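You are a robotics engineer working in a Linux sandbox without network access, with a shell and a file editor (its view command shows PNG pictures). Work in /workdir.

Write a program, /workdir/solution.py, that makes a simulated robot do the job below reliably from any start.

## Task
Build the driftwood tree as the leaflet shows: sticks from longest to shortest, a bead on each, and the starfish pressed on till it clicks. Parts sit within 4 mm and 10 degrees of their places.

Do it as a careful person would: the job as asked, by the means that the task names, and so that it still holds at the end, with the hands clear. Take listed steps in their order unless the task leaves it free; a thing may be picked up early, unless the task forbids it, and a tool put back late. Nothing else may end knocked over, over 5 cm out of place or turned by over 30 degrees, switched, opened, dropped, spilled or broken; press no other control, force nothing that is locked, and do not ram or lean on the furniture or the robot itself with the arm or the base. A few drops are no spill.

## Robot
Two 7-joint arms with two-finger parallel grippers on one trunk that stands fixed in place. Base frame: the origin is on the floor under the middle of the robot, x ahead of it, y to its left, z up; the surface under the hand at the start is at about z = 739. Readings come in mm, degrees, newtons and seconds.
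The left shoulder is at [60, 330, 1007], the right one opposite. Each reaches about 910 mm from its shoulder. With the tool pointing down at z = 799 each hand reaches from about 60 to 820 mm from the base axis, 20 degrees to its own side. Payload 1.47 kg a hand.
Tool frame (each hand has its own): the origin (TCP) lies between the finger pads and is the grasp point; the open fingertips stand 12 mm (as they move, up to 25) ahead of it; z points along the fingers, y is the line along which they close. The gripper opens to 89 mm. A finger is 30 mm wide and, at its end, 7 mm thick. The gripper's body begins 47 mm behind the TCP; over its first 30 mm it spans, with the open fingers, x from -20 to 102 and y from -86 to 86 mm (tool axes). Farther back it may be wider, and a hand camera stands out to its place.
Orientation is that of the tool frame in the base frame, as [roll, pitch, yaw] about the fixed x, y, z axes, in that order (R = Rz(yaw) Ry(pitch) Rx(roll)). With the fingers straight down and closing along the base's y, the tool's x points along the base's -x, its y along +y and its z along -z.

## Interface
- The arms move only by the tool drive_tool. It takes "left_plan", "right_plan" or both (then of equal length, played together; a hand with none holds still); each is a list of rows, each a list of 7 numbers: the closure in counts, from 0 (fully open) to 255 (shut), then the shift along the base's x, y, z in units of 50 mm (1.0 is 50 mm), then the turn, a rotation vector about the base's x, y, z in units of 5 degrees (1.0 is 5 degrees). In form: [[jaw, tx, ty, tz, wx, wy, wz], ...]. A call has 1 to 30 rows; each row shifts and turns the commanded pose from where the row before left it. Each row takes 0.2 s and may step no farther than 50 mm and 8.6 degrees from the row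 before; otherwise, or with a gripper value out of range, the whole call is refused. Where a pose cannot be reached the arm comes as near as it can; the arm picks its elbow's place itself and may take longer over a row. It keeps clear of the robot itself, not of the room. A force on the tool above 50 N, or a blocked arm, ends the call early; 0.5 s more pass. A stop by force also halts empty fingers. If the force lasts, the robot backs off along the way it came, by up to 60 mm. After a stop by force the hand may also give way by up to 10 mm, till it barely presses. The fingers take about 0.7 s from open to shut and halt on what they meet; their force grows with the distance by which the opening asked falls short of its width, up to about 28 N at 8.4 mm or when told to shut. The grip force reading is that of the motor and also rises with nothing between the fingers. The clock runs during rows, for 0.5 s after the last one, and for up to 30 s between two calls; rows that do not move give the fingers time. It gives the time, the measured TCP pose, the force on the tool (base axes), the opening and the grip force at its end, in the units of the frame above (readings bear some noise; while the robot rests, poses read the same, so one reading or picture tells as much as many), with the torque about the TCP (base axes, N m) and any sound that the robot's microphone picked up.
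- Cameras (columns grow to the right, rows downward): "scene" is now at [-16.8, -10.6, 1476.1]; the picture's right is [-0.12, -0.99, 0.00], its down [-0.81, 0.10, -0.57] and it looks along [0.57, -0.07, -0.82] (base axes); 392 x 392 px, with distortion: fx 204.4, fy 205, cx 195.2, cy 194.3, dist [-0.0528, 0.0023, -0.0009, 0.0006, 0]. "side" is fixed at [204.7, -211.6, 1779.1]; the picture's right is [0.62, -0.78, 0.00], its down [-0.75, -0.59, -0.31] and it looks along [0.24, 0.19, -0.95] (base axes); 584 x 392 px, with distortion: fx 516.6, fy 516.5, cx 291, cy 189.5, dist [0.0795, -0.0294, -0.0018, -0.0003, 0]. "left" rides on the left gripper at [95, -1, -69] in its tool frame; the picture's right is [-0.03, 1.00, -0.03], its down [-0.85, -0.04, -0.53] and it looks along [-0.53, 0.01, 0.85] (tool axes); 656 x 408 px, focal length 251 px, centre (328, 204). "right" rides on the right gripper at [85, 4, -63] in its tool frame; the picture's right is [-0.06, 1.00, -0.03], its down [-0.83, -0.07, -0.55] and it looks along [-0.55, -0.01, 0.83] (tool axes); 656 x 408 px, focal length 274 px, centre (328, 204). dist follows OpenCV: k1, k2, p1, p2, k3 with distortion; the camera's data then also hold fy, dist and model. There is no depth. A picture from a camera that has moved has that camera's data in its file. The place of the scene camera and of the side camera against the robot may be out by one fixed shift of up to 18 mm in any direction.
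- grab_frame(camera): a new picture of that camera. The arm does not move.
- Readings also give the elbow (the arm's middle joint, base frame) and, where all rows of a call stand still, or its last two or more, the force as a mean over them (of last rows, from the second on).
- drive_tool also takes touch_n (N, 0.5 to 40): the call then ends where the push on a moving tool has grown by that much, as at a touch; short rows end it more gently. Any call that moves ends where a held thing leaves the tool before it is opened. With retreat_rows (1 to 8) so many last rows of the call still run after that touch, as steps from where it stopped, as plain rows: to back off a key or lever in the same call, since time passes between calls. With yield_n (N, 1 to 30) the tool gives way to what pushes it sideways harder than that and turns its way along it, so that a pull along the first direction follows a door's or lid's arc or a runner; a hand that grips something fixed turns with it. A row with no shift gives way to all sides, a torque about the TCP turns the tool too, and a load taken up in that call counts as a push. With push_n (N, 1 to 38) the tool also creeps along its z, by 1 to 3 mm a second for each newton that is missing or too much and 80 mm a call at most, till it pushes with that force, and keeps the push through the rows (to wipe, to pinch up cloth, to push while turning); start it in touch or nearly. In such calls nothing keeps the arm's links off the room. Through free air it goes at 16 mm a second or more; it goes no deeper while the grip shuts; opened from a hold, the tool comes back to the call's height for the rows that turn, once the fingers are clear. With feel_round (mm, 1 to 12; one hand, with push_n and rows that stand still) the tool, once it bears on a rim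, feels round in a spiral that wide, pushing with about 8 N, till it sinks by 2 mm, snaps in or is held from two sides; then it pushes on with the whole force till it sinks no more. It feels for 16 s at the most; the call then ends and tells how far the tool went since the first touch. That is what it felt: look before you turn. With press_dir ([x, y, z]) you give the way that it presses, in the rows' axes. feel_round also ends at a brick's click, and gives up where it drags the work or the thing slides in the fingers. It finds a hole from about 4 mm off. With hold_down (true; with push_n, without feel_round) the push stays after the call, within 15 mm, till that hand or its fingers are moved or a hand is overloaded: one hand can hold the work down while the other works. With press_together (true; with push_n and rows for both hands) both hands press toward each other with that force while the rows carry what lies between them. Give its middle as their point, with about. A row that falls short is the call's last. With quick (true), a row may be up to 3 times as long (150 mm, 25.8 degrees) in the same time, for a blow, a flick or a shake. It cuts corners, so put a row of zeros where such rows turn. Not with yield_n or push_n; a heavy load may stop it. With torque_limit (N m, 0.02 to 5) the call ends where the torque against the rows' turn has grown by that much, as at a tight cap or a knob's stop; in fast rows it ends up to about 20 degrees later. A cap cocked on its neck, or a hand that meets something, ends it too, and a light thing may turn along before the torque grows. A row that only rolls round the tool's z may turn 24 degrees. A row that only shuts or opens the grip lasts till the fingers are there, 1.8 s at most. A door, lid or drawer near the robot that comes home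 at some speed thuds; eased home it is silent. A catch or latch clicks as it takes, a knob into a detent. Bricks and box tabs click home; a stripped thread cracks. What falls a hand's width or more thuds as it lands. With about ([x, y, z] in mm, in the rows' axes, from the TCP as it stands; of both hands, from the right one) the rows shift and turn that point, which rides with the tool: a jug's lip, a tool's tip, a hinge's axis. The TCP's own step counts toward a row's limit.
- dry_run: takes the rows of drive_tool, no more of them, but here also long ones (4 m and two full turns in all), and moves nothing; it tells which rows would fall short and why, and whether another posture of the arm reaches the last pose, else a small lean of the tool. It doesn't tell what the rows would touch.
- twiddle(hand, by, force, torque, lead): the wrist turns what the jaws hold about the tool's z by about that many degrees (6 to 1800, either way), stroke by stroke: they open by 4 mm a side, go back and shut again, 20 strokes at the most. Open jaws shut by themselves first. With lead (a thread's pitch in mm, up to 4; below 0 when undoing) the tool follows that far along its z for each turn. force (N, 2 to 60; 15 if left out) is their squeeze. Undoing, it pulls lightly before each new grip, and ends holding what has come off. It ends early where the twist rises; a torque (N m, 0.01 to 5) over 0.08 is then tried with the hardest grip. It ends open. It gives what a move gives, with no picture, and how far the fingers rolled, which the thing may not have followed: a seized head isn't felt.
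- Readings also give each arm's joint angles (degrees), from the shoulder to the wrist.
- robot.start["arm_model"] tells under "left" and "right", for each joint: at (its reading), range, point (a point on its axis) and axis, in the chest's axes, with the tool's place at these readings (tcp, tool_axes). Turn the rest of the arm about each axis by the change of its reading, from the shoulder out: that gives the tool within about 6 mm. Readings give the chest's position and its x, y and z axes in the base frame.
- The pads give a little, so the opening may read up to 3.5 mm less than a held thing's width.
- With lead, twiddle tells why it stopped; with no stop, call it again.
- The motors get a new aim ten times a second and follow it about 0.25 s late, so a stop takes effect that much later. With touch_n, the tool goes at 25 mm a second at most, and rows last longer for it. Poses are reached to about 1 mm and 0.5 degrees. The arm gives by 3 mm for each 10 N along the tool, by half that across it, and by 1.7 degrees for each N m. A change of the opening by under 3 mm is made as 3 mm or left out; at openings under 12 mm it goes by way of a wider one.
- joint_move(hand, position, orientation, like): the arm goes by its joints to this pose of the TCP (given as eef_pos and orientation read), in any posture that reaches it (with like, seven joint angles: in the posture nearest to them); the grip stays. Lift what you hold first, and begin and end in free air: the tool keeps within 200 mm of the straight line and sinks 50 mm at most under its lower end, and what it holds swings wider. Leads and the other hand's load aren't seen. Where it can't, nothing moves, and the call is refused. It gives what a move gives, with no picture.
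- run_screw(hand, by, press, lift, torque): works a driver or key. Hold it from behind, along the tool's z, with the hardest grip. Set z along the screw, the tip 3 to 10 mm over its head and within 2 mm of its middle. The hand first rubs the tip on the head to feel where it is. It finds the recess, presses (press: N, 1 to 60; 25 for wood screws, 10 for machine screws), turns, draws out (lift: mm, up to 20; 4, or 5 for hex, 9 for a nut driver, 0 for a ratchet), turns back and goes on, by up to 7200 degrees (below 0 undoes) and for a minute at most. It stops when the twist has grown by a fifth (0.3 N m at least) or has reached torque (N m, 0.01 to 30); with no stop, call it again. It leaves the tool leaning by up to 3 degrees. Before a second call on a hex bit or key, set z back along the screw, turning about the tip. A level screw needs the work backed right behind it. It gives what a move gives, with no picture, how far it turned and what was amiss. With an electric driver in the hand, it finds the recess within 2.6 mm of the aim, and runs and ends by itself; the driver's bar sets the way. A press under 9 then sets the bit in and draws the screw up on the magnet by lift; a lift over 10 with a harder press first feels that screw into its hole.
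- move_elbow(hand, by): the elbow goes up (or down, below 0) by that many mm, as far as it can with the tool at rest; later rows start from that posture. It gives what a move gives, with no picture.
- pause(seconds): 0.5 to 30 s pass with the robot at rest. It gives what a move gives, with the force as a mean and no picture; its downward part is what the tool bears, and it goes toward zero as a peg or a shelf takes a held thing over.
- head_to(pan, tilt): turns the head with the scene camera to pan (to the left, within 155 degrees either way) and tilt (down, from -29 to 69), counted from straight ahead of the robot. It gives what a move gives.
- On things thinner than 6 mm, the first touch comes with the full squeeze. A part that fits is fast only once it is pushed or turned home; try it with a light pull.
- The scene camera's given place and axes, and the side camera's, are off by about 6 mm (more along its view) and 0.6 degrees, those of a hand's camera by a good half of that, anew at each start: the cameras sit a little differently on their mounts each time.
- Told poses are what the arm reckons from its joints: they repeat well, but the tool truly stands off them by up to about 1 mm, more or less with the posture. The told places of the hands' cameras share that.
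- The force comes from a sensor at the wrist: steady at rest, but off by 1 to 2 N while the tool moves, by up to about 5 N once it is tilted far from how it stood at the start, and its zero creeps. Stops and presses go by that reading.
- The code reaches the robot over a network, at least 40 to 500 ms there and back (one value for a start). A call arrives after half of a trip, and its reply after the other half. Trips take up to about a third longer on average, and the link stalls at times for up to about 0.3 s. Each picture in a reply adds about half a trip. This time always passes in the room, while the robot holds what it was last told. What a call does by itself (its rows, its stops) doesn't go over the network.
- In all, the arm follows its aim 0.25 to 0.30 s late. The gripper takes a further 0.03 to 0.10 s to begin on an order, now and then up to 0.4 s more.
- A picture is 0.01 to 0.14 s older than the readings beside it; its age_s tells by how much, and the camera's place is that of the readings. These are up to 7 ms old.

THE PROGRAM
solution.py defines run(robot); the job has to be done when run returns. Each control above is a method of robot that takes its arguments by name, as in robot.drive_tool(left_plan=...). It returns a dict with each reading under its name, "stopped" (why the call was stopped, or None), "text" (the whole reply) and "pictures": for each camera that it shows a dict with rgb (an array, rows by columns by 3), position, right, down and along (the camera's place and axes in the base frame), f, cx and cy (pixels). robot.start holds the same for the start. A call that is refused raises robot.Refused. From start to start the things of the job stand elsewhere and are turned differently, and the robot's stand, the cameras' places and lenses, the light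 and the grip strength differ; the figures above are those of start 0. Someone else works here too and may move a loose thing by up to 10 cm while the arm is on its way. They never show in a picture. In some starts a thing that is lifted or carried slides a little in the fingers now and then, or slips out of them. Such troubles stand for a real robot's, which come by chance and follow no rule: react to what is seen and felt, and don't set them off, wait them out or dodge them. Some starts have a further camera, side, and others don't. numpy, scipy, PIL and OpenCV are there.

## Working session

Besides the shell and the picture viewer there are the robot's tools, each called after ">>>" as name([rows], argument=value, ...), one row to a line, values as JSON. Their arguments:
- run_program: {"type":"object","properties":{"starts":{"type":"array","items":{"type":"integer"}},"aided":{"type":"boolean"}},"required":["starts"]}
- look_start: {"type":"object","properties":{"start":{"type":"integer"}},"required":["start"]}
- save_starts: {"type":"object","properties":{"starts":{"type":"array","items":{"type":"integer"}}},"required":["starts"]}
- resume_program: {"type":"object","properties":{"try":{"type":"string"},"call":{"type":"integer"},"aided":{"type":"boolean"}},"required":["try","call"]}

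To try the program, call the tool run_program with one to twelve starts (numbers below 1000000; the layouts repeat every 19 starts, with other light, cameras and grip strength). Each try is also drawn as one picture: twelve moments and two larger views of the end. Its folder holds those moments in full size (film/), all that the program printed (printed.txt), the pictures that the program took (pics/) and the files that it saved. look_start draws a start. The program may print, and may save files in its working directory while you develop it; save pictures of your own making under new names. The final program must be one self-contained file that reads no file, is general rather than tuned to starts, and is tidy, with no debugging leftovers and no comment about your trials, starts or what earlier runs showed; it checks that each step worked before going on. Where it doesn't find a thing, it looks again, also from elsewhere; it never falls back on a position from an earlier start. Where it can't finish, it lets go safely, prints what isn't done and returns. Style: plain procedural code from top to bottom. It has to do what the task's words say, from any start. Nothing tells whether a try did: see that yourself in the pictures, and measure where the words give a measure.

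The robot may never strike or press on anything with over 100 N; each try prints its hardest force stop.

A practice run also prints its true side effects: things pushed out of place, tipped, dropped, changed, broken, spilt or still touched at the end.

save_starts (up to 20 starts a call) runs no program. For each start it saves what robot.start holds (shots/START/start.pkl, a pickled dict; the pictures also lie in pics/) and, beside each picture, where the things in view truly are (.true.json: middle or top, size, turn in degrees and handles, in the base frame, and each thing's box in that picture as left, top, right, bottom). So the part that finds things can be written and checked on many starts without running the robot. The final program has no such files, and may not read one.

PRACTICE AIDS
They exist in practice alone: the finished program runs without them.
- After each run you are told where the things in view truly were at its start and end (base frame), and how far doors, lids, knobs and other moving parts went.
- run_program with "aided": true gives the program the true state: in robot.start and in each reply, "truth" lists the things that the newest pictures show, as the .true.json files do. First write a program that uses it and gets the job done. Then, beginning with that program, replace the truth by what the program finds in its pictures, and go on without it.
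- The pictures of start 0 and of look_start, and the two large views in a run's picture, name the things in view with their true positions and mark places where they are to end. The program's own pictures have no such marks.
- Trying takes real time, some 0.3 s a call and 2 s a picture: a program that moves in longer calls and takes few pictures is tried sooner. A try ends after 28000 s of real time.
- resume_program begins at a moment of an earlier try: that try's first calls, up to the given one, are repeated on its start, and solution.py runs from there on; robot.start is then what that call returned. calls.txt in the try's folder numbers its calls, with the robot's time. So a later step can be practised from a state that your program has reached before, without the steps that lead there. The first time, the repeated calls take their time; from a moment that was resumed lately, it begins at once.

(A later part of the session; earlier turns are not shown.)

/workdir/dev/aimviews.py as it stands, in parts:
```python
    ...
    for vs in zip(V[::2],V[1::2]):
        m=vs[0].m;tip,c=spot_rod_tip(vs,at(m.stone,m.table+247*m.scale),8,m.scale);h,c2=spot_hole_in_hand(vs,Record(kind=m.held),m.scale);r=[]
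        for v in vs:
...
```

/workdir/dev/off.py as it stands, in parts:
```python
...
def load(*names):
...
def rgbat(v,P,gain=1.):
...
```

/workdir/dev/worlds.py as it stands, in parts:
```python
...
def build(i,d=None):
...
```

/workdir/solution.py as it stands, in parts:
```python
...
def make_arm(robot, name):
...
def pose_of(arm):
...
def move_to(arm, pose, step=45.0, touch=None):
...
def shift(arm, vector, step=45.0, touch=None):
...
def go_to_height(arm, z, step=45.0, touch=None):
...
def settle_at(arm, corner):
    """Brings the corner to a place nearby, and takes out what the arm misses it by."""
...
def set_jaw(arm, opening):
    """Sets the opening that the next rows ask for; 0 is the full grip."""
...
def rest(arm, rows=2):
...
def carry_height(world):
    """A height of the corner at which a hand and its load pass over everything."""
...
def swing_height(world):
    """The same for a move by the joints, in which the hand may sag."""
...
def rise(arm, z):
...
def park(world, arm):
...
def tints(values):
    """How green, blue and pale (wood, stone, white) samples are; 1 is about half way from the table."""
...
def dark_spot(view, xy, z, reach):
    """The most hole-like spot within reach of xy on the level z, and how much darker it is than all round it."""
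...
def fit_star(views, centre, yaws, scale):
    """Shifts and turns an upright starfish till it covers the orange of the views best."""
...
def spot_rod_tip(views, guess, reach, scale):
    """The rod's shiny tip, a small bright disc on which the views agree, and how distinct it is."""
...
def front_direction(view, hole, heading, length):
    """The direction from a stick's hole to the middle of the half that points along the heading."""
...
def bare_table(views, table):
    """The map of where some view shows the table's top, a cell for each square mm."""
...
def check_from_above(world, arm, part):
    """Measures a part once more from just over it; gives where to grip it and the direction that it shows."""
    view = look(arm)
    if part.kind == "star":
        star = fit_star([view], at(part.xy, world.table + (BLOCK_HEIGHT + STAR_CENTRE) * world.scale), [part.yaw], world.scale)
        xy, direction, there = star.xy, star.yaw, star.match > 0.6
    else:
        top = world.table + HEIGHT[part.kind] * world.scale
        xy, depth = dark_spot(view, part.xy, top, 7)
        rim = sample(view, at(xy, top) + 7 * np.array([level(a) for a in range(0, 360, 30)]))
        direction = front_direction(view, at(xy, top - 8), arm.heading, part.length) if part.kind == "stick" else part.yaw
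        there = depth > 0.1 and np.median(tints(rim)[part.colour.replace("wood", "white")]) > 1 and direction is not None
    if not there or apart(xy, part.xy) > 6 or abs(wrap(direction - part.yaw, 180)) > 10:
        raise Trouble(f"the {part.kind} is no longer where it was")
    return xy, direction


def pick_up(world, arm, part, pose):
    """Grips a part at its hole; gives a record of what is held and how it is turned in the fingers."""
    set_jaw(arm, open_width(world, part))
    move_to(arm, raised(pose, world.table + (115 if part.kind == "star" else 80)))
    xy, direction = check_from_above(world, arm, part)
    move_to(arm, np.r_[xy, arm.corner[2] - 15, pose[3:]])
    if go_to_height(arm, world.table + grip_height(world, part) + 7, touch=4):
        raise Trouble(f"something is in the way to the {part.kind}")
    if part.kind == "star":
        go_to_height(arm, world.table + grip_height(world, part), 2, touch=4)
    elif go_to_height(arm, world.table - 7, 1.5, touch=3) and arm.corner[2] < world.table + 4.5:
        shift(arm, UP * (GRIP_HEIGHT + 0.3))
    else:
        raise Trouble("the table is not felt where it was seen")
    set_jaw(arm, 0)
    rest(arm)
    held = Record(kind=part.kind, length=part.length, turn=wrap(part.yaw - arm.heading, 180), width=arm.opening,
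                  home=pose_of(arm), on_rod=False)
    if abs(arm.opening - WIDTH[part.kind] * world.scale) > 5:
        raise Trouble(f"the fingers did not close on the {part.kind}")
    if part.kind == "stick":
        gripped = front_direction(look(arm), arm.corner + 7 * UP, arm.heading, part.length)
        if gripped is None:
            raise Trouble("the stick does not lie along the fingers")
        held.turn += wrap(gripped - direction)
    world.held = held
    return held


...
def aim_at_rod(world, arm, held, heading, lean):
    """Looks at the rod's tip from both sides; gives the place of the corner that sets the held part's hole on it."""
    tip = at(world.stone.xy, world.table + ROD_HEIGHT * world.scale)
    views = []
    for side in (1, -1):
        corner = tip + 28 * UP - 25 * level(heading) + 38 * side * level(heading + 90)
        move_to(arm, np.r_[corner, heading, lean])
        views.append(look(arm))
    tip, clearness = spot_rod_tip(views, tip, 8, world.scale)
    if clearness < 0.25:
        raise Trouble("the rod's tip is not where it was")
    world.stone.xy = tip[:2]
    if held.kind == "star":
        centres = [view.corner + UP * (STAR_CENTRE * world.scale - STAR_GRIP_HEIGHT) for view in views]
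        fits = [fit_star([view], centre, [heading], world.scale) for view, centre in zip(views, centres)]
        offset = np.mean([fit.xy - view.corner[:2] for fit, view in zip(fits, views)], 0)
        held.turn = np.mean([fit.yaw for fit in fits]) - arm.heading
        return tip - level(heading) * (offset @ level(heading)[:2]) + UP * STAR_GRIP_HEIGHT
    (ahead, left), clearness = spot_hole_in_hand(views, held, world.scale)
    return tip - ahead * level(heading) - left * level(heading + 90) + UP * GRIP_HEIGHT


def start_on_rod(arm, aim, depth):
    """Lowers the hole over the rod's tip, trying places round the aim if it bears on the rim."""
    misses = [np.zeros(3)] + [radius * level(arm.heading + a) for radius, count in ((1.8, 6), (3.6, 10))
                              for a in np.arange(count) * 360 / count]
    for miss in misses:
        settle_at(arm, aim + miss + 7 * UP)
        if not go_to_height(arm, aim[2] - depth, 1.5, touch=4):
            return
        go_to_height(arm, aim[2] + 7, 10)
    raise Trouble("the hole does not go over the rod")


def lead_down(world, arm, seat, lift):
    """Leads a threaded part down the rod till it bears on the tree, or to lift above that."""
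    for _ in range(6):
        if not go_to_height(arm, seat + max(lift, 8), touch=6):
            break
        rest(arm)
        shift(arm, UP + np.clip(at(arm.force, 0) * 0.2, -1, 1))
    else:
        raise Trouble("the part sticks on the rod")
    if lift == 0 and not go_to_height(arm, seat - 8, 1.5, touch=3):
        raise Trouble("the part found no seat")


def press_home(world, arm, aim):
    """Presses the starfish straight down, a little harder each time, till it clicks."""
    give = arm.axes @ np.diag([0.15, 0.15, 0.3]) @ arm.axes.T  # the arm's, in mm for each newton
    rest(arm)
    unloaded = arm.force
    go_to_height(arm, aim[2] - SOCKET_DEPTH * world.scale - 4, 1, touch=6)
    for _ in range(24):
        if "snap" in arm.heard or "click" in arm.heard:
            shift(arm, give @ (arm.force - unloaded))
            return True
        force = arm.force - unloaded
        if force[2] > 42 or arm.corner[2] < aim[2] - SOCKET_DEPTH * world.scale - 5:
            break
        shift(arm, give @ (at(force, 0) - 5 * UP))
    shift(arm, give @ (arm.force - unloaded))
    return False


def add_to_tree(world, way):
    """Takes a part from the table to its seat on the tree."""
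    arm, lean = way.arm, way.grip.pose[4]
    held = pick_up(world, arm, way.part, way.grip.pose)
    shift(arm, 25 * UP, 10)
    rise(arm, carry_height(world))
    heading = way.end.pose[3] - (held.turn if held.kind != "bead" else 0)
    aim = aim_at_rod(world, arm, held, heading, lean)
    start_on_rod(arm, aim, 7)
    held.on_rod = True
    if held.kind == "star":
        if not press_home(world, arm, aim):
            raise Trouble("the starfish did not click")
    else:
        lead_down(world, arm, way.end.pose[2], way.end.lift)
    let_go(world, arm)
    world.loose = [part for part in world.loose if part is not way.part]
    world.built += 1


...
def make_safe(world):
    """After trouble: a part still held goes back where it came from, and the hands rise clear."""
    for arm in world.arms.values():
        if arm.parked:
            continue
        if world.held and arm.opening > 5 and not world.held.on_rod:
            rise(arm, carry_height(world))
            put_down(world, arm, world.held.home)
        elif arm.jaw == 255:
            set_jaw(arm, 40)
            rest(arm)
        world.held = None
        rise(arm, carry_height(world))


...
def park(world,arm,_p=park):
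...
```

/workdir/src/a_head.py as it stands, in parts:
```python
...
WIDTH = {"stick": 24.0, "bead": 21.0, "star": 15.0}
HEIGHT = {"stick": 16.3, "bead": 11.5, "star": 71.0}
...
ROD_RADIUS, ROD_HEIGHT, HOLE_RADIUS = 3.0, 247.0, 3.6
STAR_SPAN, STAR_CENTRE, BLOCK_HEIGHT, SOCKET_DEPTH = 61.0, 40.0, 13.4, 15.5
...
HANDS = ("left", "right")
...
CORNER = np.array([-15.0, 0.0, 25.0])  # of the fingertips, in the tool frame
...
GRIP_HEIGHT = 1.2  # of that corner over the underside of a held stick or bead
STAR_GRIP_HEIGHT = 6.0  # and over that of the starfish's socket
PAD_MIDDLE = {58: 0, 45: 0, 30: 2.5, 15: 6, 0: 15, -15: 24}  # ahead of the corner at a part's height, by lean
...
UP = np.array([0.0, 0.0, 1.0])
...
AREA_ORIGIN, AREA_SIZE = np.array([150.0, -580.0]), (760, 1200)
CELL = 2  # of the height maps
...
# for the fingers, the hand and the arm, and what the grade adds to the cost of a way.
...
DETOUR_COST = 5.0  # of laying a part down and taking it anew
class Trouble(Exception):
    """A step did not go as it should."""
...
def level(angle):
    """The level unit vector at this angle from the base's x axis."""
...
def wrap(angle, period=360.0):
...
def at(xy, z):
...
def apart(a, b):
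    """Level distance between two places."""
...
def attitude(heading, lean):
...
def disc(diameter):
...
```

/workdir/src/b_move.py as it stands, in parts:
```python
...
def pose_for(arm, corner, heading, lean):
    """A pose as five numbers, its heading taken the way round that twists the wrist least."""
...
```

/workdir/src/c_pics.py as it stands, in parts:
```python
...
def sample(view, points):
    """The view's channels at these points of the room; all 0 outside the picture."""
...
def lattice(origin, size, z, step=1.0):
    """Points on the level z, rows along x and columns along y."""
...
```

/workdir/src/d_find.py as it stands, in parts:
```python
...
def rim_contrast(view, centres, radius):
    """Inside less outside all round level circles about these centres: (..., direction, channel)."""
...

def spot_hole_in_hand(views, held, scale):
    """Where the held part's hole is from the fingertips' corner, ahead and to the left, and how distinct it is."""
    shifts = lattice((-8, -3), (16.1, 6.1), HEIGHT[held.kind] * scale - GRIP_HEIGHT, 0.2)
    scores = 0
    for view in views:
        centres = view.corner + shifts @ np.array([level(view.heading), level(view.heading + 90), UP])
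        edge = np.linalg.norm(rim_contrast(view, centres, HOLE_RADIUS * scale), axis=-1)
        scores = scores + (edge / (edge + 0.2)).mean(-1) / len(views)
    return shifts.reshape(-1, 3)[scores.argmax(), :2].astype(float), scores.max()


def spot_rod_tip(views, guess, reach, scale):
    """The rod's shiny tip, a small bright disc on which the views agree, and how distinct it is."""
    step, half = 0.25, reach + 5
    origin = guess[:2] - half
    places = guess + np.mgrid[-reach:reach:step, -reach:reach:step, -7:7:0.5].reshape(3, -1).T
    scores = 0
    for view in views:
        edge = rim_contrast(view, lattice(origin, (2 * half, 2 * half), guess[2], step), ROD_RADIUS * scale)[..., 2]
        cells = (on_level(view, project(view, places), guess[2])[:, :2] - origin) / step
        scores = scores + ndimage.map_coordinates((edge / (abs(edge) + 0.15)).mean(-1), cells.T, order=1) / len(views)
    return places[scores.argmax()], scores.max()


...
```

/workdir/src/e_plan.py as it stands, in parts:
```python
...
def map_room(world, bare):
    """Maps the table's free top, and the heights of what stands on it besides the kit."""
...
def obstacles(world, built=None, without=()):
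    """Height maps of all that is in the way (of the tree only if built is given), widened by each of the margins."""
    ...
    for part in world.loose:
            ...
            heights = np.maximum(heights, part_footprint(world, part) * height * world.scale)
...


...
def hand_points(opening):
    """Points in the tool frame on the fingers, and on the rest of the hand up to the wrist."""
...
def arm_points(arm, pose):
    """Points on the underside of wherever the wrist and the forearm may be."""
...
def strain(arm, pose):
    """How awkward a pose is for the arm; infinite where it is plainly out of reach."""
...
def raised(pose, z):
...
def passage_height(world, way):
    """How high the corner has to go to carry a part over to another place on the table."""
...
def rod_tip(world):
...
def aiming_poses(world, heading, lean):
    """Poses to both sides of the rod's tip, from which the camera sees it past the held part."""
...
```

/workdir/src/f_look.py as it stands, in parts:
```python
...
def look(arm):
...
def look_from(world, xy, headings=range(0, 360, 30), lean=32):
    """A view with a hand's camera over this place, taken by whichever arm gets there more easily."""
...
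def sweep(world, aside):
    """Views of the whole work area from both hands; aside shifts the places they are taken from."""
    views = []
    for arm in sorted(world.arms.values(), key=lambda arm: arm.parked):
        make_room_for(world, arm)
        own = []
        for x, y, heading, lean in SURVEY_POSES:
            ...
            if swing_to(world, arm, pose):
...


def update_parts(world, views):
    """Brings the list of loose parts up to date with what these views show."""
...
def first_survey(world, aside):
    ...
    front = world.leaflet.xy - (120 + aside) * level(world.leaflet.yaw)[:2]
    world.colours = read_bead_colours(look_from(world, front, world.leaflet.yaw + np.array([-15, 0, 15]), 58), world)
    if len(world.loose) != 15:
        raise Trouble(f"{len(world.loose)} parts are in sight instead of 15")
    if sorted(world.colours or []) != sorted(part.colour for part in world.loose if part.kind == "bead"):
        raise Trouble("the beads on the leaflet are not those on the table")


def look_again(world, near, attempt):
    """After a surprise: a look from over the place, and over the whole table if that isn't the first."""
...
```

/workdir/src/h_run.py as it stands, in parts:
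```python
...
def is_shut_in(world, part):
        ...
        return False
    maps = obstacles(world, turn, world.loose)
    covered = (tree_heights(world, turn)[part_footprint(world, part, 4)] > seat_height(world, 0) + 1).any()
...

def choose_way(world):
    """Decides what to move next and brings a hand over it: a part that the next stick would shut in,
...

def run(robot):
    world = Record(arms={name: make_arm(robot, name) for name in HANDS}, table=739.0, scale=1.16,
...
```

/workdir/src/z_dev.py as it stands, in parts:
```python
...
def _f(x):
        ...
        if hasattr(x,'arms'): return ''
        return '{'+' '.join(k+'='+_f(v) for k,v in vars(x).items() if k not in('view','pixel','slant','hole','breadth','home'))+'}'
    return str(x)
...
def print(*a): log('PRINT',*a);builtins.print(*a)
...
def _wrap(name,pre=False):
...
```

View /workdir/view/a.png

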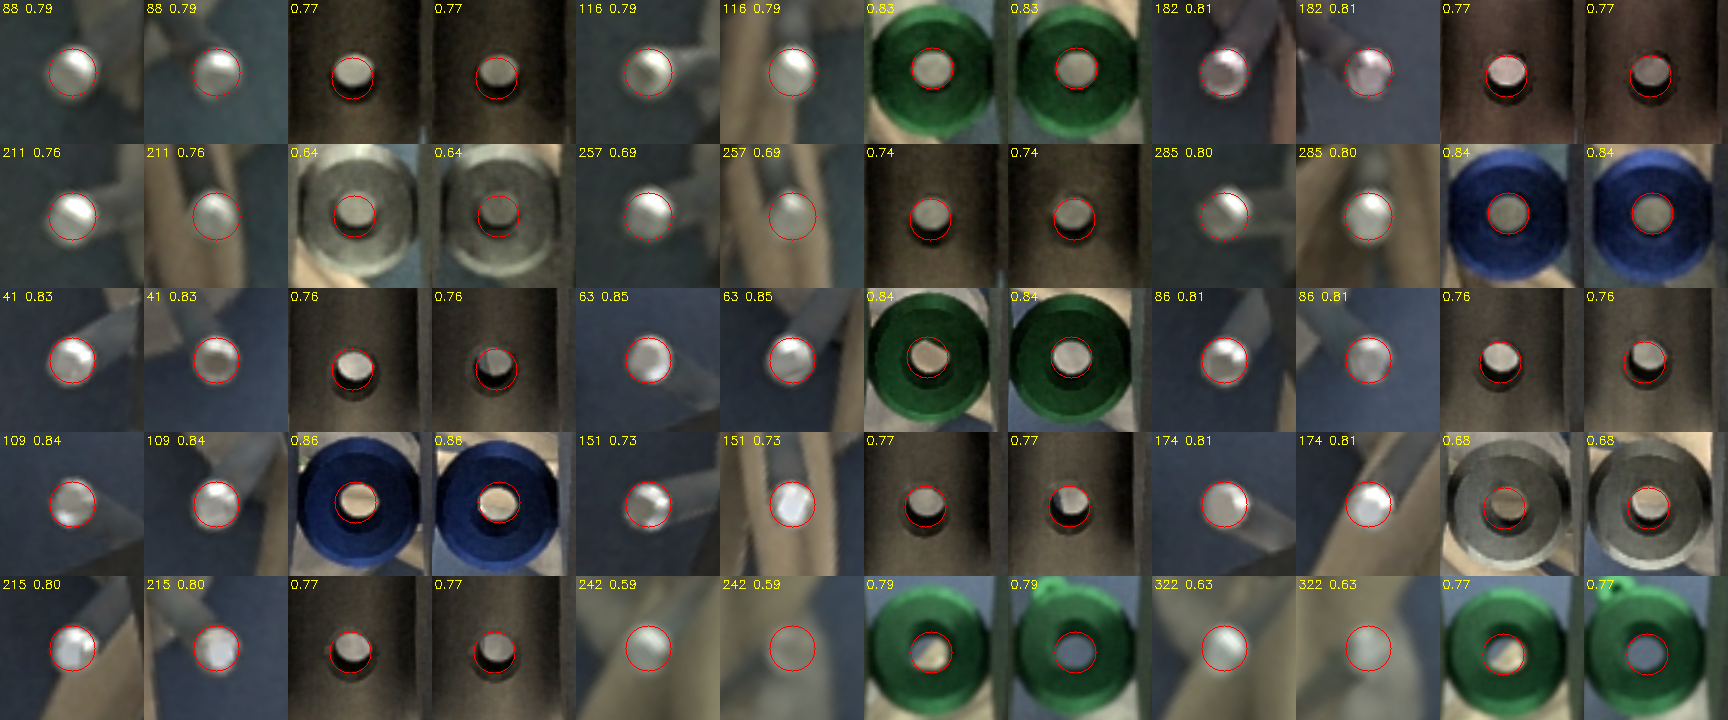

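```bash
cd /workdir && python - <<'EOF'
p='src/d_find.py';s=open(p).read()
a=s.index('    shifts = lattice((-8, -3)');b=s.index('def spot_rod_tip')
s=s[:a]+'''    rims = [(HOLE_RADIUS, HEIGHT[kind]), (HOLE_RADIUS, 0)] + [(WIDTH[kind] / 2, 0.7 * HEIGHT[kind])] * (kind == "bead")
    shifts = lattice((-8, -3), (16.1, 6.1), -GRIP_HEIGHT, 0.2)
    scores = []
    for view in views:
        centres = view.corner + shifts @ np.array([level(view.heading), level(view.heading + 90), UP])
        for radius, height in rims:
            edge = np.linalg.norm(rim_contrast(view, centres + height * scale * UP, radius * scale), axis=-1)
            scores.append((edge / (edge + 0.2)).mean(-1))
    scores = np.mean(scores, 0)
    return shifts.reshape(-1, 3)[scores.argmax(), :2].astype(float), scores.max()


'''+s[b:]
s=s.replace("def spot_hole_in_hand(views, held, scale)","def spot_hole_in_hand(views, kind, scale)")
open(p,'w').write(s)
EOF
sed -i 's/Record(kind=m.held)/m.held/' dev/aimviews.py
cat > /tmp/t.py <<'EOF'
import sys;sys.path.insert(0,'/workdir/dev')
from off import *
import worlds
ims=[]
for i,xy in((5,(626,77)),(12,(664,90)),(17,(606,95)),(18,(608,69))):
    w,V=worlds.build(i);v=min(V,key=lambda v:apart(v.told_place,xy)+1000*(sample(v,lattice(np.array(xy)-60,(120,120),w.table,10))[...,3].mean()<.95))
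    o=np.int32(np.array(xy)/2)*2-130;im=rgbat(v,lattice(o,(260,260),w.table+10,.6),1.3)
    h=obstacles(w,0)[0];P=lattice(o,(260,260),0,.6)
    H=ndimage.map_coordinates(h,((P[...,:2]-AREA_ORIGIN)/CELL).transpose(2,0,1),order=0)
    im[cv2.Canny(np.uint8(np.minimum(H,60)*4),50,100)>0]=(0,0,255);ims.append(im[::-1,::-1])
cv2.imwrite('view/a.png',np.hstack(ims))
EOF
python /tmp/t.py; python dev/plan_sim.py 5 12 17 18
```

```text
5 [@0 ASIDE s6 [626  77]->[640 120] lean 30 sh 12 g21 29 1s] [@0 ASIDE s0 [501 244]->[560 260] lean 30 sh 2 g1 10 1s] [@4 ASIDE s2 [433 204]->[440 200] lean 15 sh 6 g1 8 1s] [@6 ASIDE s3 [658 -68]->[400  80] lean 15 sh 28 g6 14 0s] star14r:0+1 5 s
12 [@0 ASIDE s0 [557 146]->[620 200] lean 30 sh 2 g1 8 1s] [@4 ASIDE s2 [664  90]->[640  80] lean 15 sh 6 g4 15 1s] [@8 ASIDE s4 [ 400 -287]->[400 -60] lean 15 sh 6 g1 9 0s] [@10 ASIDE s5 [794 213]->[460  60] lean 30 sh 2 g21 29 0s] star14r:2+0 6 s
17 [@0 ASIDE s0 [509 312]->[480 320] lean 30 sh 2 g1 9 1s] [@2 ASIDE s1 [607 218]->[560 240] lean 30 sh 2 g1 8 1s] [@6 ASIDE s3 [367 290]->[380   0] lean 0 sh 56 g3 11 0s] [@11 ASIDE b [606  95]->[620  40] lean 30 sh 2 g3 10 1s] bead13r:21+0 star14r:1+0 8 s
18 [@0 ASIDE s0 [412 206]->[460 -60] lean 30 sh 2 g0 8 1s] [@2 ASIDE s1 [517 257]->[400 200] lean 0 sh 15 g1 10 1s] [@6 ASIDE s3 [627 265]->[440 -40] lean 30 sh 44 g4 11 0s] stic12r:4+1 bead13l:21+0 star14r:0+1 8 s
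```

View /workdir/view/a.png

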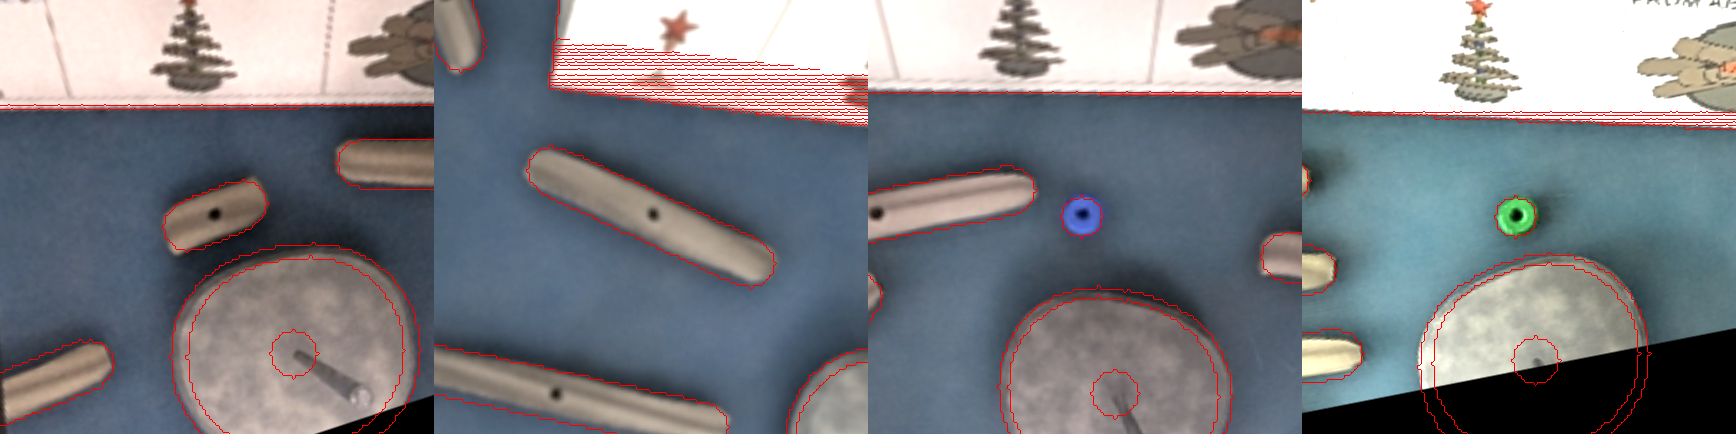

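```bash
cd /workdir && cat > dev/why.py <<'EOF'
import sys;sys.path.insert(0,'/workdir/dev')
from off import *
def why(i,xy,built,hand,heading,lean,short=0,tier=1,alone=True):
    w=pickle.load(open(f'worlds/{i}.pkl','rb'));part=min(w.loose,key=lambda p:apart(p.xy,xy));arm=w.arms[hand]
    if part.kind!='bead': heading+=wrap(part.yaw-heading,180)
    maps=obstacles(w,built,w.loose if alone else [part]);slack,margins,_=CLEARANCES[tier]
    pose=pose_for(arm,at(part.xy,w.table+1.2)-short*level(heading),heading,lean);axes=attitude(*pose[3:])
    T=list(hand_points(round(WIDTH[part.kind]*w.scale+slack)));gs=[pose[:3]+(p-CORNER)@axes.T for p in T]+[arm_points(arm,pose)];T.append(gs[2])
    out=[]
    for P,t,m,gap in zip(gs,T,margins,(2,4,6)):
        b=ndimage.map_coordinates(maps[m],((P[:,:2]-AREA_ORIGIN)/CELL).T,order=0);l=np.where(b>0,w.table+b+gap-P[:,2],-99);k=l.argmax()
        if l[k]>0:out.append((round(l[k]),t[k].astype(int).tolist(),P[k,:2].astype(int).tolist(),int(b[k])))
    print(i,hand,round(heading),lean,'strain %.1f'%strain(arm,pose),out)
if __name__=='__main__':
  for lean in (15,30,45):
    for h in (-75,-60): why(18,(608,69),0,'left',h,lean,PAD_MIDDLE[lean],alone=False)
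  for lean in (15,30,45): why(5,(626,77),0,'left',-70,lean,20,alone=False)
  for lean in (15,30,45): why(12,(794,213),10,'left',0,lean,20)
EOF
python dev/why.py; python - <<'EOF'
import pickle
w=pickle.load(open('/workdir/worlds/17.pkl','rb'));print(w.stone.xy,w.stone.yaw,[(p.colour,p.xy.round()) for p in w.loose if p.kind!='stick'])
EOF
```

```text
18 left -75 15 strain 0.6 [(25, [-15, 23, 20], [584, 70], 28), (5, [-15, 35, -15], [570, 76], 41), (24, [539, 80, 988], [539, 80], 267)]
18 left -60 15 strain 0.3 [(30, [-15, 22, 25], [586, 63], 28), (5, [-15, 23, -15], [579, 71], 41), (30, [520, 74, 982], [520, 74], 267)]
18 left -75 30 strain 0.5 [(26, [-15, 23, 20], [584, 67], 28), (9, [-15, 35, -15], [568, 81], 41)]
18 left -60 30 strain 0.2 [(26, [-15, 23, 20], [586, 61], 28), (9, [-15, 23, -15], [576, 77], 41)]
18 left -75 45 strain 0.6 [(30, [-15, 22, 25], [586, 63], 28), (16, [-15, 35, -15], [566, 87], 41)]
18 left -60 45 strain 0.3 [(26, [-15, 23, 20], [586, 60], 28), (16, [-15, 23, -15], [573, 82], 41)]
5 left -67 15 strain 0.5 [(13, [6, 26, 11], [600, 69], 30), (2, [5, 37, -15], [587, 72], 43)]
5 left -67 30 strain 0.4 [(9, [6, 26, 11], [598, 73], 30)]
5 left -67 45 strain 0.4 [(1, [15, 26, 11], [598, 74], 30)]
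12 left 19 15 strain 2.8 [(26, [-9, 56, -32], [785, 150], 79)]
12 left 19 30 strain 1.0 [(21, [9, 56, -32], [786, 150], 79)]
12 left 19 45 strain 0.4 [(12, [18, 56, -32], [777, 147], 73)]
[500.87911511  76.54075741] 74.01671219343773 [('green', array([455., -48.])), ('green', array([ 330., -124.])), ('blue', array([303., 157.])), ('white', array([316.,  90.])), ('blue', array([607.,  95.])), ('white', array([ 546., -133.])), ('green', array([308.,  -0.])), ('orange', array([ 480., -110.]))]
```

```bash
cd /workdir && python - <<'EOF'
p='src/a_head.py';s=open(p).read()
s=s.replace("CLEARANCES = ((6, (0, 0, 8), 20), (8, (2, 4, 18), 3.5), (14, (2, 8, 18), 1.5), (16, (8, 18, 30), 0))",
"CLEARANCES = ((5, (-4, 0, 4), 40), (6, (-2, 0, 8), 25), (7, (0, 2, 8), 14), (8, (2, 4, 18), 3.5),\n              (14, (2, 8, 18), 1.5), (16, (8, 18, 30), 0))")
open(p,'w').write(s)
p='src/e_plan.py';s=open(p).read()
s=s.replace("    return {margin: cv2.dilate(np.float32(heights), disc(2 * margin / CELL)) for margin in (0, 2, 4, 8, 18, 30)}",
"""    return {margin: (cv2.dilate if margin > 0 else cv2.erode)(np.float32(heights), disc(2 * abs(margin) / CELL))
            for margin in (-4, -2, 0, 2, 4, 8, 18, 30)}""")
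open(p,'w').write(s)
p='src/h_run.py';s=open(p).read()
s=s.replace("maps = obstacles(world, turn, world.loose)","maps = obstacles(world, turn, [other for other in world.loose if other.kind != \"star\"])")
a=s.index('def run(robot)')
s=s[:a]+'''def build(world):
    """Surveys the table and builds the tree, taking stock anew after each setback."""
    setbacks, detours = 0, 0
    while world.built < 15 and setbacks < 8 and detours < 12:
        way = None
        try:
            if setbacks:
                make_safe(world)
            if not world.colours:
                first_survey(world, 35 * ((setbacks + 1) % 3 - 1))
                setbacks = 0
            elif setbacks:
                look_again(world, setbacks)
            way = choose_way(world)
            if way.laid:
                lay_aside(world, way)
            else:
                add_to_tree(world, way)
            setbacks, detours, world.failed = 0, detours + 1 if way.laid else 0, []
        except Trouble as trouble:
            print(f"Setback: {trouble}.")
            setbacks += 1
            world.failed += [way] if way else []


def run(robot):
    world = Record(arms={name: make_arm(robot, name) for name in HANDS}, table=739.0, scale=1.16,
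                   colours=None, built=0, loose=[], block=None, held=None, failed=[])
    build(world)
    try:
        make_safe(world)
        for arm in world.arms.values():
            park(world, arm)
    except Trouble as trouble:
        print(f"The hands may not be clear: {trouble}.")
    if world.built == 15:
        print("The tree is built.")
    else:
        print(f"Not done: {7 - (world.built + 1) // 2} sticks, {7 - world.built // 2} beads and the starfish are not on the tree.")
'''
open(p,'w').write(s)
p='src/f_look.py';s=open(p).read()
s=s.replace('''    views = []
    for arm in sorted(world.arms''','''    views = []
    for arm in world.arms.values():
        rise(arm, swing_height(world))
    for arm in sorted(world.arms''')
s=s.replace("    world.colours = read_bead","    colours = read_bead").replace("sorted(world.colours or [])","sorted(colours or [])")
a=s.index('def look_again')
s=s[:a].rstrip()+'''
    world.colours = colours


def look_again(world, setbacks):
    """After a first setback a look from over its place, after further ones over the whole table."""
    if setbacks == 1 and world.failed:
        update_parts(world, [look_from(world, world.failed[-1].part.xy)])
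        return
    views = sweep(world, 35 * (setbacks % 3 - 1))
    update_parts(world, views)
    map_room(world, bare_table(views, world.table))


'''
open(p,'w').write(s)
EOF
cat > src/g_act.py <<'EOF'
# ---------------------------------------------------------------- handling parts

def check_from_above(world, arm, part):
    """Measures a part once more from just over it; gives the direction that a stick's front half shows."""
    view = look(arm)
    direction = None
    if part.kind == "star":
        star = fit_star([view], at(part.xy, world.table + (BLOCK_HEIGHT + STAR_CENTRE) * world.scale), [part.yaw], world.scale)
        xy, there = star.xy, star.match > 0.6 and abs(wrap(star.yaw - part.yaw, 180)) < 10
    else:
        top = world.table + HEIGHT[part.kind] * world.scale
        xy, depth = dark_spot(view, part.xy, top, 7)
        rim = sample(view, at(xy, top) + 7 * np.array([level(a) for a in range(0, 360, 30)]))
        there = depth > 0.1 and np.median(tints(rim)[part.colour.replace("wood", "white")]) > 1
        if part.kind == "stick":
            direction = front_direction(view, at(xy, top - 8), arm.heading, part.length)
    if not there or apart(xy, part.xy) > 6 or direction is not None and abs(wrap(direction - part.yaw, 180)) > 12:
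        raise Trouble(f"the {part.kind} is no longer where it was")
    part.xy = xy
    return direction


def pick_up(world, way):
    """Grips a part and notes how it is turned in the fingers."""
    arm, part, grip = way.arm, way.part, way.grip
    set_jaw(arm, WIDTH[part.kind] * world.scale + 20)
    move_to(arm, raised(grip.pose, world.table + (115 if part.kind == "star" else 80)))
    direction = check_from_above(world, arm, part)
    corner = at(part.xy, grip.pose[2]) - grip.short * level(grip.pose[3])
    set_jaw(arm, grip.opening)
    settle_at(arm, at(corner, arm.corner[2] - 15))
    if go_to_height(arm, corner[2] + 7, touch=4):
        raise Trouble(f"something is in the way to the {part.kind}")
    if part.kind == "star":
        go_to_height(arm, corner[2], 2, touch=4)
    elif go_to_height(arm, corner[2] - 8, 1.5, touch=3) and arm.corner[2] < corner[2] + 3.3:
        shift(arm, UP * (GRIP_HEIGHT + 0.3))
    else:
        raise Trouble("the table is not felt where it was seen")
    set_jaw(arm, 0)
    rest(arm)
    if abs(arm.opening - WIDTH[part.kind] * world.scale) > (8 if way.laid else 5):
        raise Trouble(f"the fingers did not close on the {part.kind}")
    world.held = Record(kind=part.kind, turn=wrap(part.yaw - arm.heading, 180), home=pose_of(arm),
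                        opening=grip.opening, on_rod=False)
    if direction is not None and not way.laid:
        gripped = front_direction(look(arm), arm.corner + 7 * UP, arm.heading, part.length)
        if gripped is None:
            raise Trouble("the stick does not lie along the fingers")
        world.held.turn += wrap(gripped - direction)


def put_down(world, arm, pose, opening, via):
    """Carries the held part at the height via to a pose on the table, and lets go of it."""
    rise(arm, via)
    move_to(arm, raised(pose, via))
    if via > pose[2] + 60:
        go_to_height(arm, pose[2] + 50)
    if not go_to_height(arm, pose[2] + 7, touch=4):
        go_to_height(arm, pose[2] - 7, 1.5, touch=3)
    let_go(world, arm, opening)


def let_go(world, arm, opening):
    set_jaw(arm, opening)
    world.held = None
    rest(arm)
    shift(arm, 20 * UP, 10)
    rise(arm, swing_height(world))


def aim_at_rod(world, arm, heading, lean):
    """Looks at the rod's tip from both sides; gives the place of the corner that sets the held part's hole on it."""
    held, views = world.held, []
    for pose in aiming_poses(world, heading, lean):
        move_to(arm, pose)
        views.append(look(arm))
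    tip, clearness = spot_rod_tip(views, rod_tip(world), 8, world.scale)
    if clearness < 0.25:
        raise Trouble("the rod's tip is not where it was")
    world.stone.xy = tip[:2]
    if held.kind == "star":
        centres = [view.corner + UP * (STAR_CENTRE * world.scale - STAR_GRIP_HEIGHT) for view in views]
        fits = [fit_star([view], centre, [heading], world.scale) for view, centre in zip(views, centres)]
        offset = np.mean([fit.xy - view.corner[:2] for fit, view in zip(fits, views)], 0)
        held.turn = np.mean([fit.yaw for fit in fits]) - arm.heading
        return tip - level(heading) * (offset @ level(heading)[:2]) + UP * STAR_GRIP_HEIGHT
    (ahead, left), clearness = spot_hole_in_hand(views, held.kind, world.scale)
    if clearness < 0.35:
        raise Trouble(f"the {held.kind} has shifted in the fingers")
    return tip - ahead * level(heading) - left * level(heading + 90) + UP * GRIP_HEIGHT


def start_on_rod(arm, aim):
    """Lowers the hole over the rod's tip, trying places round the aim if it bears on the rim; tells whether it went on."""
    for miss in [np.zeros(3)] + [2 * level(arm.heading + turn) for turn in (0, 180, 90, 270)]:
        settle_at(arm, aim + miss + 8 * UP)
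        if not go_to_height(arm, aim[2] - 9, 1.5, touch=9):
            return True
        go_to_height(arm, aim[2] + 8, 10)
    return False


def lead_down(world, arm, seat, lift):
    """Leads a threaded part down the rod till it bears on the tree, or to lift above that."""
    for _ in range(6):
        if arm.corner[2] < seat + 9 or not go_to_height(arm, seat + max(lift, 8), touch=6):
            break
        rest(arm)
        shift(arm, UP + np.clip(at(arm.force, 0) * 0.2, -1, 1))
    else:
        raise Trouble("the part sticks on the rod")
    if lift == 0 and not go_to_height(arm, seat - 8, 1.5, touch=3):
        raise Trouble("the part found no seat")


def press_home(world, arm, aim):
    """Presses the starfish straight down, a little harder each time, till it clicks."""
    give = arm.axes @ np.diag([0.15, 0.15, 0.3]) @ arm.axes.T  # the arm's, in mm for each newton
    rest(arm)
    unloaded = arm.force
    go_to_height(arm, aim[2] - SOCKET_DEPTH * world.scale - 4, 1, touch=6)
    for _ in range(24):
        if "snap" in arm.heard or "click" in arm.heard:
            shift(arm, give @ (arm.force - unloaded))
            return True
        force = arm.force - unloaded
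        if force[2] > 42 or arm.corner[2] < aim[2] - SOCKET_DEPTH * world.scale - 5:
            break
        shift(arm, give @ (at(force, 0) - 5 * UP))
    shift(arm, give @ (arm.force - unloaded))
    return False


def add_to_tree(world, way):
    """Takes a part from the table to its seat on the tree."""
    arm, (heading, lean) = way.arm, way.end.pose[3:]
    pick_up(world, way)
    held = world.held
    if held.kind == "bead":
        held.turn = 0
    shift(arm, 25 * UP, 10)
    rise(arm, carry_height(world))
    for _ in range(2):
        aim = aim_at_rod(world, arm, heading - held.turn, lean)
        move_to(arm, np.r_[aim + 14 * UP, heading - held.turn, lean])
        held.on_rod = start_on_rod(arm, aim)
        if held.on_rod:
            break
    else:
        raise Trouble("the hole does not go over the rod")
    if held.kind == "star":
        if not press_home(world, arm, aim):
            raise Trouble("the starfish did not click")
    else:
        lead_down(world, arm, way.end.pose[2], way.end.lift)
    let_go(world, arm, way.end.opening)
    world.loose = [part for part in world.loose if part is not way.part]
    world.built += 1


def lay_aside(world, way):
    pick_up(world, way)
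    put_down(world, way.arm, way.end.pose, way.end.opening, passage_height(world, way))
    way.part.xy, way.part.yaw = way.laid.xy, way.laid.yaw
    update_parts(world, [look_from(world, way.laid.xy)])


def make_safe(world):
    """After trouble: a part still held goes back where it came from, and the hands rise clear."""
    for arm in world.arms.values():
        if arm.jaw == 255:
            held, world.held = world.held, None
            if held and arm.opening > 5 and not held.on_rod and arm.corner[2] > held.home[2] + 5:
                put_down(world, arm, held.home, held.opening, carry_height(world))
            else:
                let_go(world, arm, max(arm.opening, 20) + 8)
        rise(arm, carry_height(world))


EOF
cat > dev/wraps.py <<'EOF'
_POST='check_from_above front_direction spot_rod_tip spot_hole_in_hand aim_at_rod press_home start_on_rod'.split()
_PRE='add_to_tree lay_aside make_safe look_again lead_down'.split()
EOF
sed -i "s/'breadth','home')/'breadth','home','laid','width','length')/" src/z_dev.py
python dev/plan_sim.py 5 12 17 18; dev/build.sh; cat >> solution.py <<'EOF'
_fs2=first_survey
def first_survey(w,a):
    _fs2(w,a);w.built=14
_wrap('fit_star')
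EOF
```

```text
5 [@0 ASIDE s6 [626  77]->[640 120] lean 30 sh 12 g15 23 1s] [@0 ASIDE s0 [501 244]->[560 260] lean 30 sh 2 g1 10 1s] [@4 ASIDE s2 [433 204]->[440 180] lean 15 sh 6 g1 8 1s] [@6 ASIDE s3 [658 -68]->[400  80] lean 15 sh 28 g6 14 0s] star14r:0+1 7 s
12 [@0 ASIDE s0 [557 146]->[600 180] lean 30 sh 2 g1 9 1s] [@4 ASIDE s2 [664  90]->[640  80] lean 15 sh 6 g4 15 1s] [@8 ASIDE s4 [ 400 -287]->[400 -60] lean 15 sh 6 g1 9 0s] [@10 ASIDE s5 [794 213]->[460  60] lean 15 sh 6 g18 25 0s] star14r:2+0 8 s
17 [@0 ASIDE b [454 -48]->[400 -80] lean 30 sh 2 g0 5 4s] [@0 ASIDE s0 [509 312]->[480 320] lean 30 sh 2 g1 9 1s] [@2 ASIDE s1 [607 218]->[560 240] lean 30 sh 2 g1 8 1s] [@6 ASIDE s3 [367 290]->[380   0] lean 0 sh 56 g3 11 0s] [@11 ASIDE b [606  95]->[620  40] lean 30 sh 2 g3 10 1s] star14r:1+0 12 s
18 [@0 ASIDE b [608  69]->[460 -40] lean 30 sh 2 g26 32 3s] [@0 ASIDE s0 [412 206]->[380 180] lean 30 sh 2 g0 8 1s] [@2 ASIDE s1 [517 257]->[400 200] lean 0 sh 15 g1 10 1s] [@6 ASIDE s3 [627 265]->[400  60] lean 30 sh 44 g4 14 0s] stic12r:4+1 star14r:0+1 10 s
1305 solution.py
```

>>> run_program(starts=[0,11,14], aided=true)

```text
start 0: the program ran to its end; ended at 117 s after 68 calls; force stops 0; side effects: none; picture: runs/015_start0/film.png
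truly, at the start (base frame, mm): stone tree base middle [559.0, -106.0, 862.0], turned -113.0 degrees; driftwood stick middle [625.0, 208.0, 747.0], turned -4.0 degrees; sea glass bead middle [446.0, -260.0, 745.0], turned -138.0 degrees; driftwood stick middle [437.0, 72.0, 747.0], turned -103.0 degrees; sea glass bead middle [578.0, -377.0, 745.0], turned -44.0 degrees; driftwood stick middle [528.0, 74.0, 747.0], turned -124.0 degrees; sea glass bead middle [377.0, -373.0, 745.0], turned -166.0 degrees; driftwood stick middle [622.0, -266.0, 747.0], turned -116.0 degrees; sea glass bead middle [455.0, -89.0, 745.0], turned 159.0 degrees; driftwood stick middle [364.0, 75.0, 747.0], turned -90.0 degrees; sea glass bead middle [665.0, -50.0, 745.0], turned -161.0 degrees; driftwood stick middle [470.0, -198.0, 747.0], turned 171.0 degrees; sea glass bead middle [656.0, -87.0, 745.0], turned 90.0 degrees; driftwood stick middle [660.0, 120.0, 747.0], turned 4.0 degrees; sea glass bead middle [671.0, -361.0, 745.0], turned 53.0 degrees; starfish topper middle [452.0, -313.0, 788.0], turned 10.0 degrees
truly, at the end (base frame, mm): stone tree base middle [559.0, -106.0, 862.0], turned -112.0 degrees; driftwood stick middle [625.0, 208.0, 747.0], turned -4.0 degrees; sea glass bead middle [446.0, -260.0, 745.0], turned -138.0 degrees; driftwood stick middle [437.0, 72.0, 747.0], turned -103.0 degrees; sea glass bead middle [578.0, -377.0, 745.0], turned -44.0 degrees; driftwood stick middle [528.0, 74.0, 747.0], turned -124.0 degrees; sea glass bead middle [377.0, -373.0, 745.0], turned -166.0 degrees; driftwood stick middle [622.0, -266.0, 747.0], turned -116.0 degrees; sea glass bead middle [455.0, -89.0, 745.0], turned 159.0 degrees; driftwood stick middle [364.0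, 75.0, 747.0], turned -90.0 degrees; sea glass bead middle [665.0, -50.0, 745.0], turned -161.0 degrees; driftwood stick middle [470.0, -198.0, 747.0], turned 171.0 degrees; sea glass bead middle [656.0, -87.0, 745.0], turned 90.0 degrees; driftwood stick middle [660.0, 120.0, 747.0], turned 4.0 degrees; sea glass bead middle [671.0, -361.0, 745.0], turned 53.0 degrees; starfish topper middle [559.0, -106.0, 1006.0], turned 69.0 degrees
The tree is built.

start 11: the program ran to its end; ended at 293 s after 207 calls; force stops 0; side effects: none; picture: runs/015_start11/film.png
truly, at the start (base frame, mm): stone tree base middle [620.0, 84.0, 879.0], turned -69.0 degrees; driftwood stick middle [721.0, 305.0, 753.0], turned 85.0 degrees; sea glass bead middle [449.0, -133.0, 750.0], turned 108.0 degrees; driftwood stick middle [442.0, 217.0, 753.0], turned -90.0 degrees; sea glass bead middle [392.0, -106.0, 750.0], turned -147.0 degrees; driftwood stick middle [612.0, 302.0, 753.0], turned 99.0 degrees; sea glass bead middle [459.0, -204.0, 750.0], turned 7.0 degrees; driftwood stick middle [655.0, -164.0, 753.0], turned 107.0 degrees; sea glass bead middle [705.0, 11.0, 750.0], turned 59.0 degrees; driftwood stick middle [520.0, 235.0, 753.0], turned -90.0 degrees; sea glass bead middle [503.0, 111.0, 750.0], turned -86.0 degrees; driftwood stick middle [464.0, 20.0, 753.0], turned -88.0 degrees; sea glass bead middle [498.0, -190.0, 750.0], turned 58.0 degrees; driftwood stick middle [529.0, -76.0, 753.0], turned 4.0 degrees; sea glass bead middle [400.0, -5.0, 750.0], turned 102.0 degrees; starfish topper middle [594.0, -189.0, 798.0], turned 64.0 degrees
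truly, at the end (base frame, mm): stone tree base middle [620.0, 84.0, 879.0], turned -69.0 degrees; driftwood stick middle [721.0, 305.0, 753.0], turned 85.0 degrees; sea glass bead middle [449.0, -133.0, 750.0], turned 108.0 degrees; driftwood stick middle [441.0, 217.0, 753.0], turned -90.0 degrees; sea glass bead middle [392.0, -106.0, 750.0], turned -147.0 degrees; driftwood stick middle [612.0, 302.0, 753.0], turned 99.0 degrees; sea glass bead middle [459.0, -204.0, 750.0], turned 7.0 degrees; driftwood stick middle [655.0, -164.0, 753.0], turned 107.0 degrees; sea glass bead middle [705.0, 11.0, 750.0], turned 59.0 degrees; driftwood stick middle [534.0, 239.0, 753.0], turned -86.0 degrees; sea glass bead middle [503.0, 111.0, 750.0], turned -86.0 degrees; driftwood stick middle [464.0, 20.0, 753.0], turned -88.0 degrees; sea glass bead middle [498.0, -190.0, 750.0], turned 58.0 degrees; driftwood stick middle [529.0, -76.0, 753.0], turned 4.0 degrees; sea glass bead middle [400.0, -5.0, 750.0], turned 102.0 degrees; starfish topper middle [489.0, 217.0, 752.0], turned -161.0 degrees
Setback: the starfish did not click.
Setback: the next part is not in sight.
Setback: the next part is not in sight.
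Setback: the next part is not in sight.
Setback: the next part is not in sight.
Setback: the next part is not in sight.
Setback: the next part is not in sight.
Setback: the next part is not in sight.
Not done: 0 sticks, 0 beads and the starfish are not on the tree.

start 14: the program ran to its end; ended at 86 s after 60 calls; force stops 0; side effects: none; picture: runs/015_start14/film.png
truly, at the start (base frame, mm): stone tree base middle [404.0, 60.0, 866.0], turned 111.0 degrees; driftwood stick middle [342.0, 236.0, 752.0], turned -100.0 degrees; sea glass bead middle [414.0, -182.0, 750.0], turned -90.0 degrees; driftwood stick middle [507.0, 266.0, 752.0], turned -72.0 degrees; sea glass bead middle [515.0, -213.0, 750.0], turned -179.0 degrees; driftwood stick middle [720.0, 328.0, 752.0], turned 10.0 degrees; sea glass bead middle [443.0, -225.0, 750.0], turned 137.0 degrees; driftwood stick middle [625.0, -160.0, 752.0], turned -92.0 degrees; sea glass bead middle [424.0, -36.0, 750.0], turned 127.0 degrees; driftwood stick middle [590.0, 118.0, 752.0], turned -45.0 degrees; sea glass bead middle [316.0, -44.0, 750.0], turned -20.0 degrees; driftwood stick middle [402.0, 199.0, 752.0], turned 108.0 degrees; sea glass bead middle [574.0, -10.0, 750.0], turned -127.0 degrees; driftwood stick middle [581.0, 301.0, 752.0], turned 18.0 degrees; sea glass bead middle [343.0, -170.0, 750.0], turned 15.0 degrees; starfish topper middle [450.0, -99.0, 793.0], turned 159.0 degrees
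truly, at the end (base frame, mm): stone tree base middle [404.0, 60.0, 866.0], turned 111.0 degrees; driftwood stick middle [342.0, 236.0, 752.0], turned -100.0 degrees; sea glass bead middle [414.0, -182.0, 750.0], turned -90.0 degrees; driftwood stick middle [507.0, 266.0, 752.0], turned -72.0 degrees; sea glass bead middle [515.0, -213.0, 750.0], turned -179.0 degrees; driftwood stick middle [720.0, 328.0, 752.0], turned 10.0 degrees; sea glass bead middle [443.0, -225.0, 750.0], turned 137.0 degrees; driftwood stick middle [625.0, -160.0, 752.0], turned -92.0 degrees; sea glass bead middle [424.0, -36.0, 750.0], turned 127.0 degrees; driftwood stick middle [590.0, 118.0, 752.0], turned -45.0 degrees; sea glass bead middle [316.0, -44.0, 750.0], turned -20.0 degrees; driftwood stick middle [402.0, 199.0, 752.0], turned 108.0 degrees; sea glass bead middle [574.0, -10.0, 750.0], turned -127.0 degrees; driftwood stick middle [581.0, 301.0, 752.0], turned 18.0 degrees; sea glass bead middle [343.0, -170.0, 750.0], turned 15.0 degrees; starfish topper middle [404.0, 60.0, 1009.0], turned 111.0 degrees
The tree is built.
```

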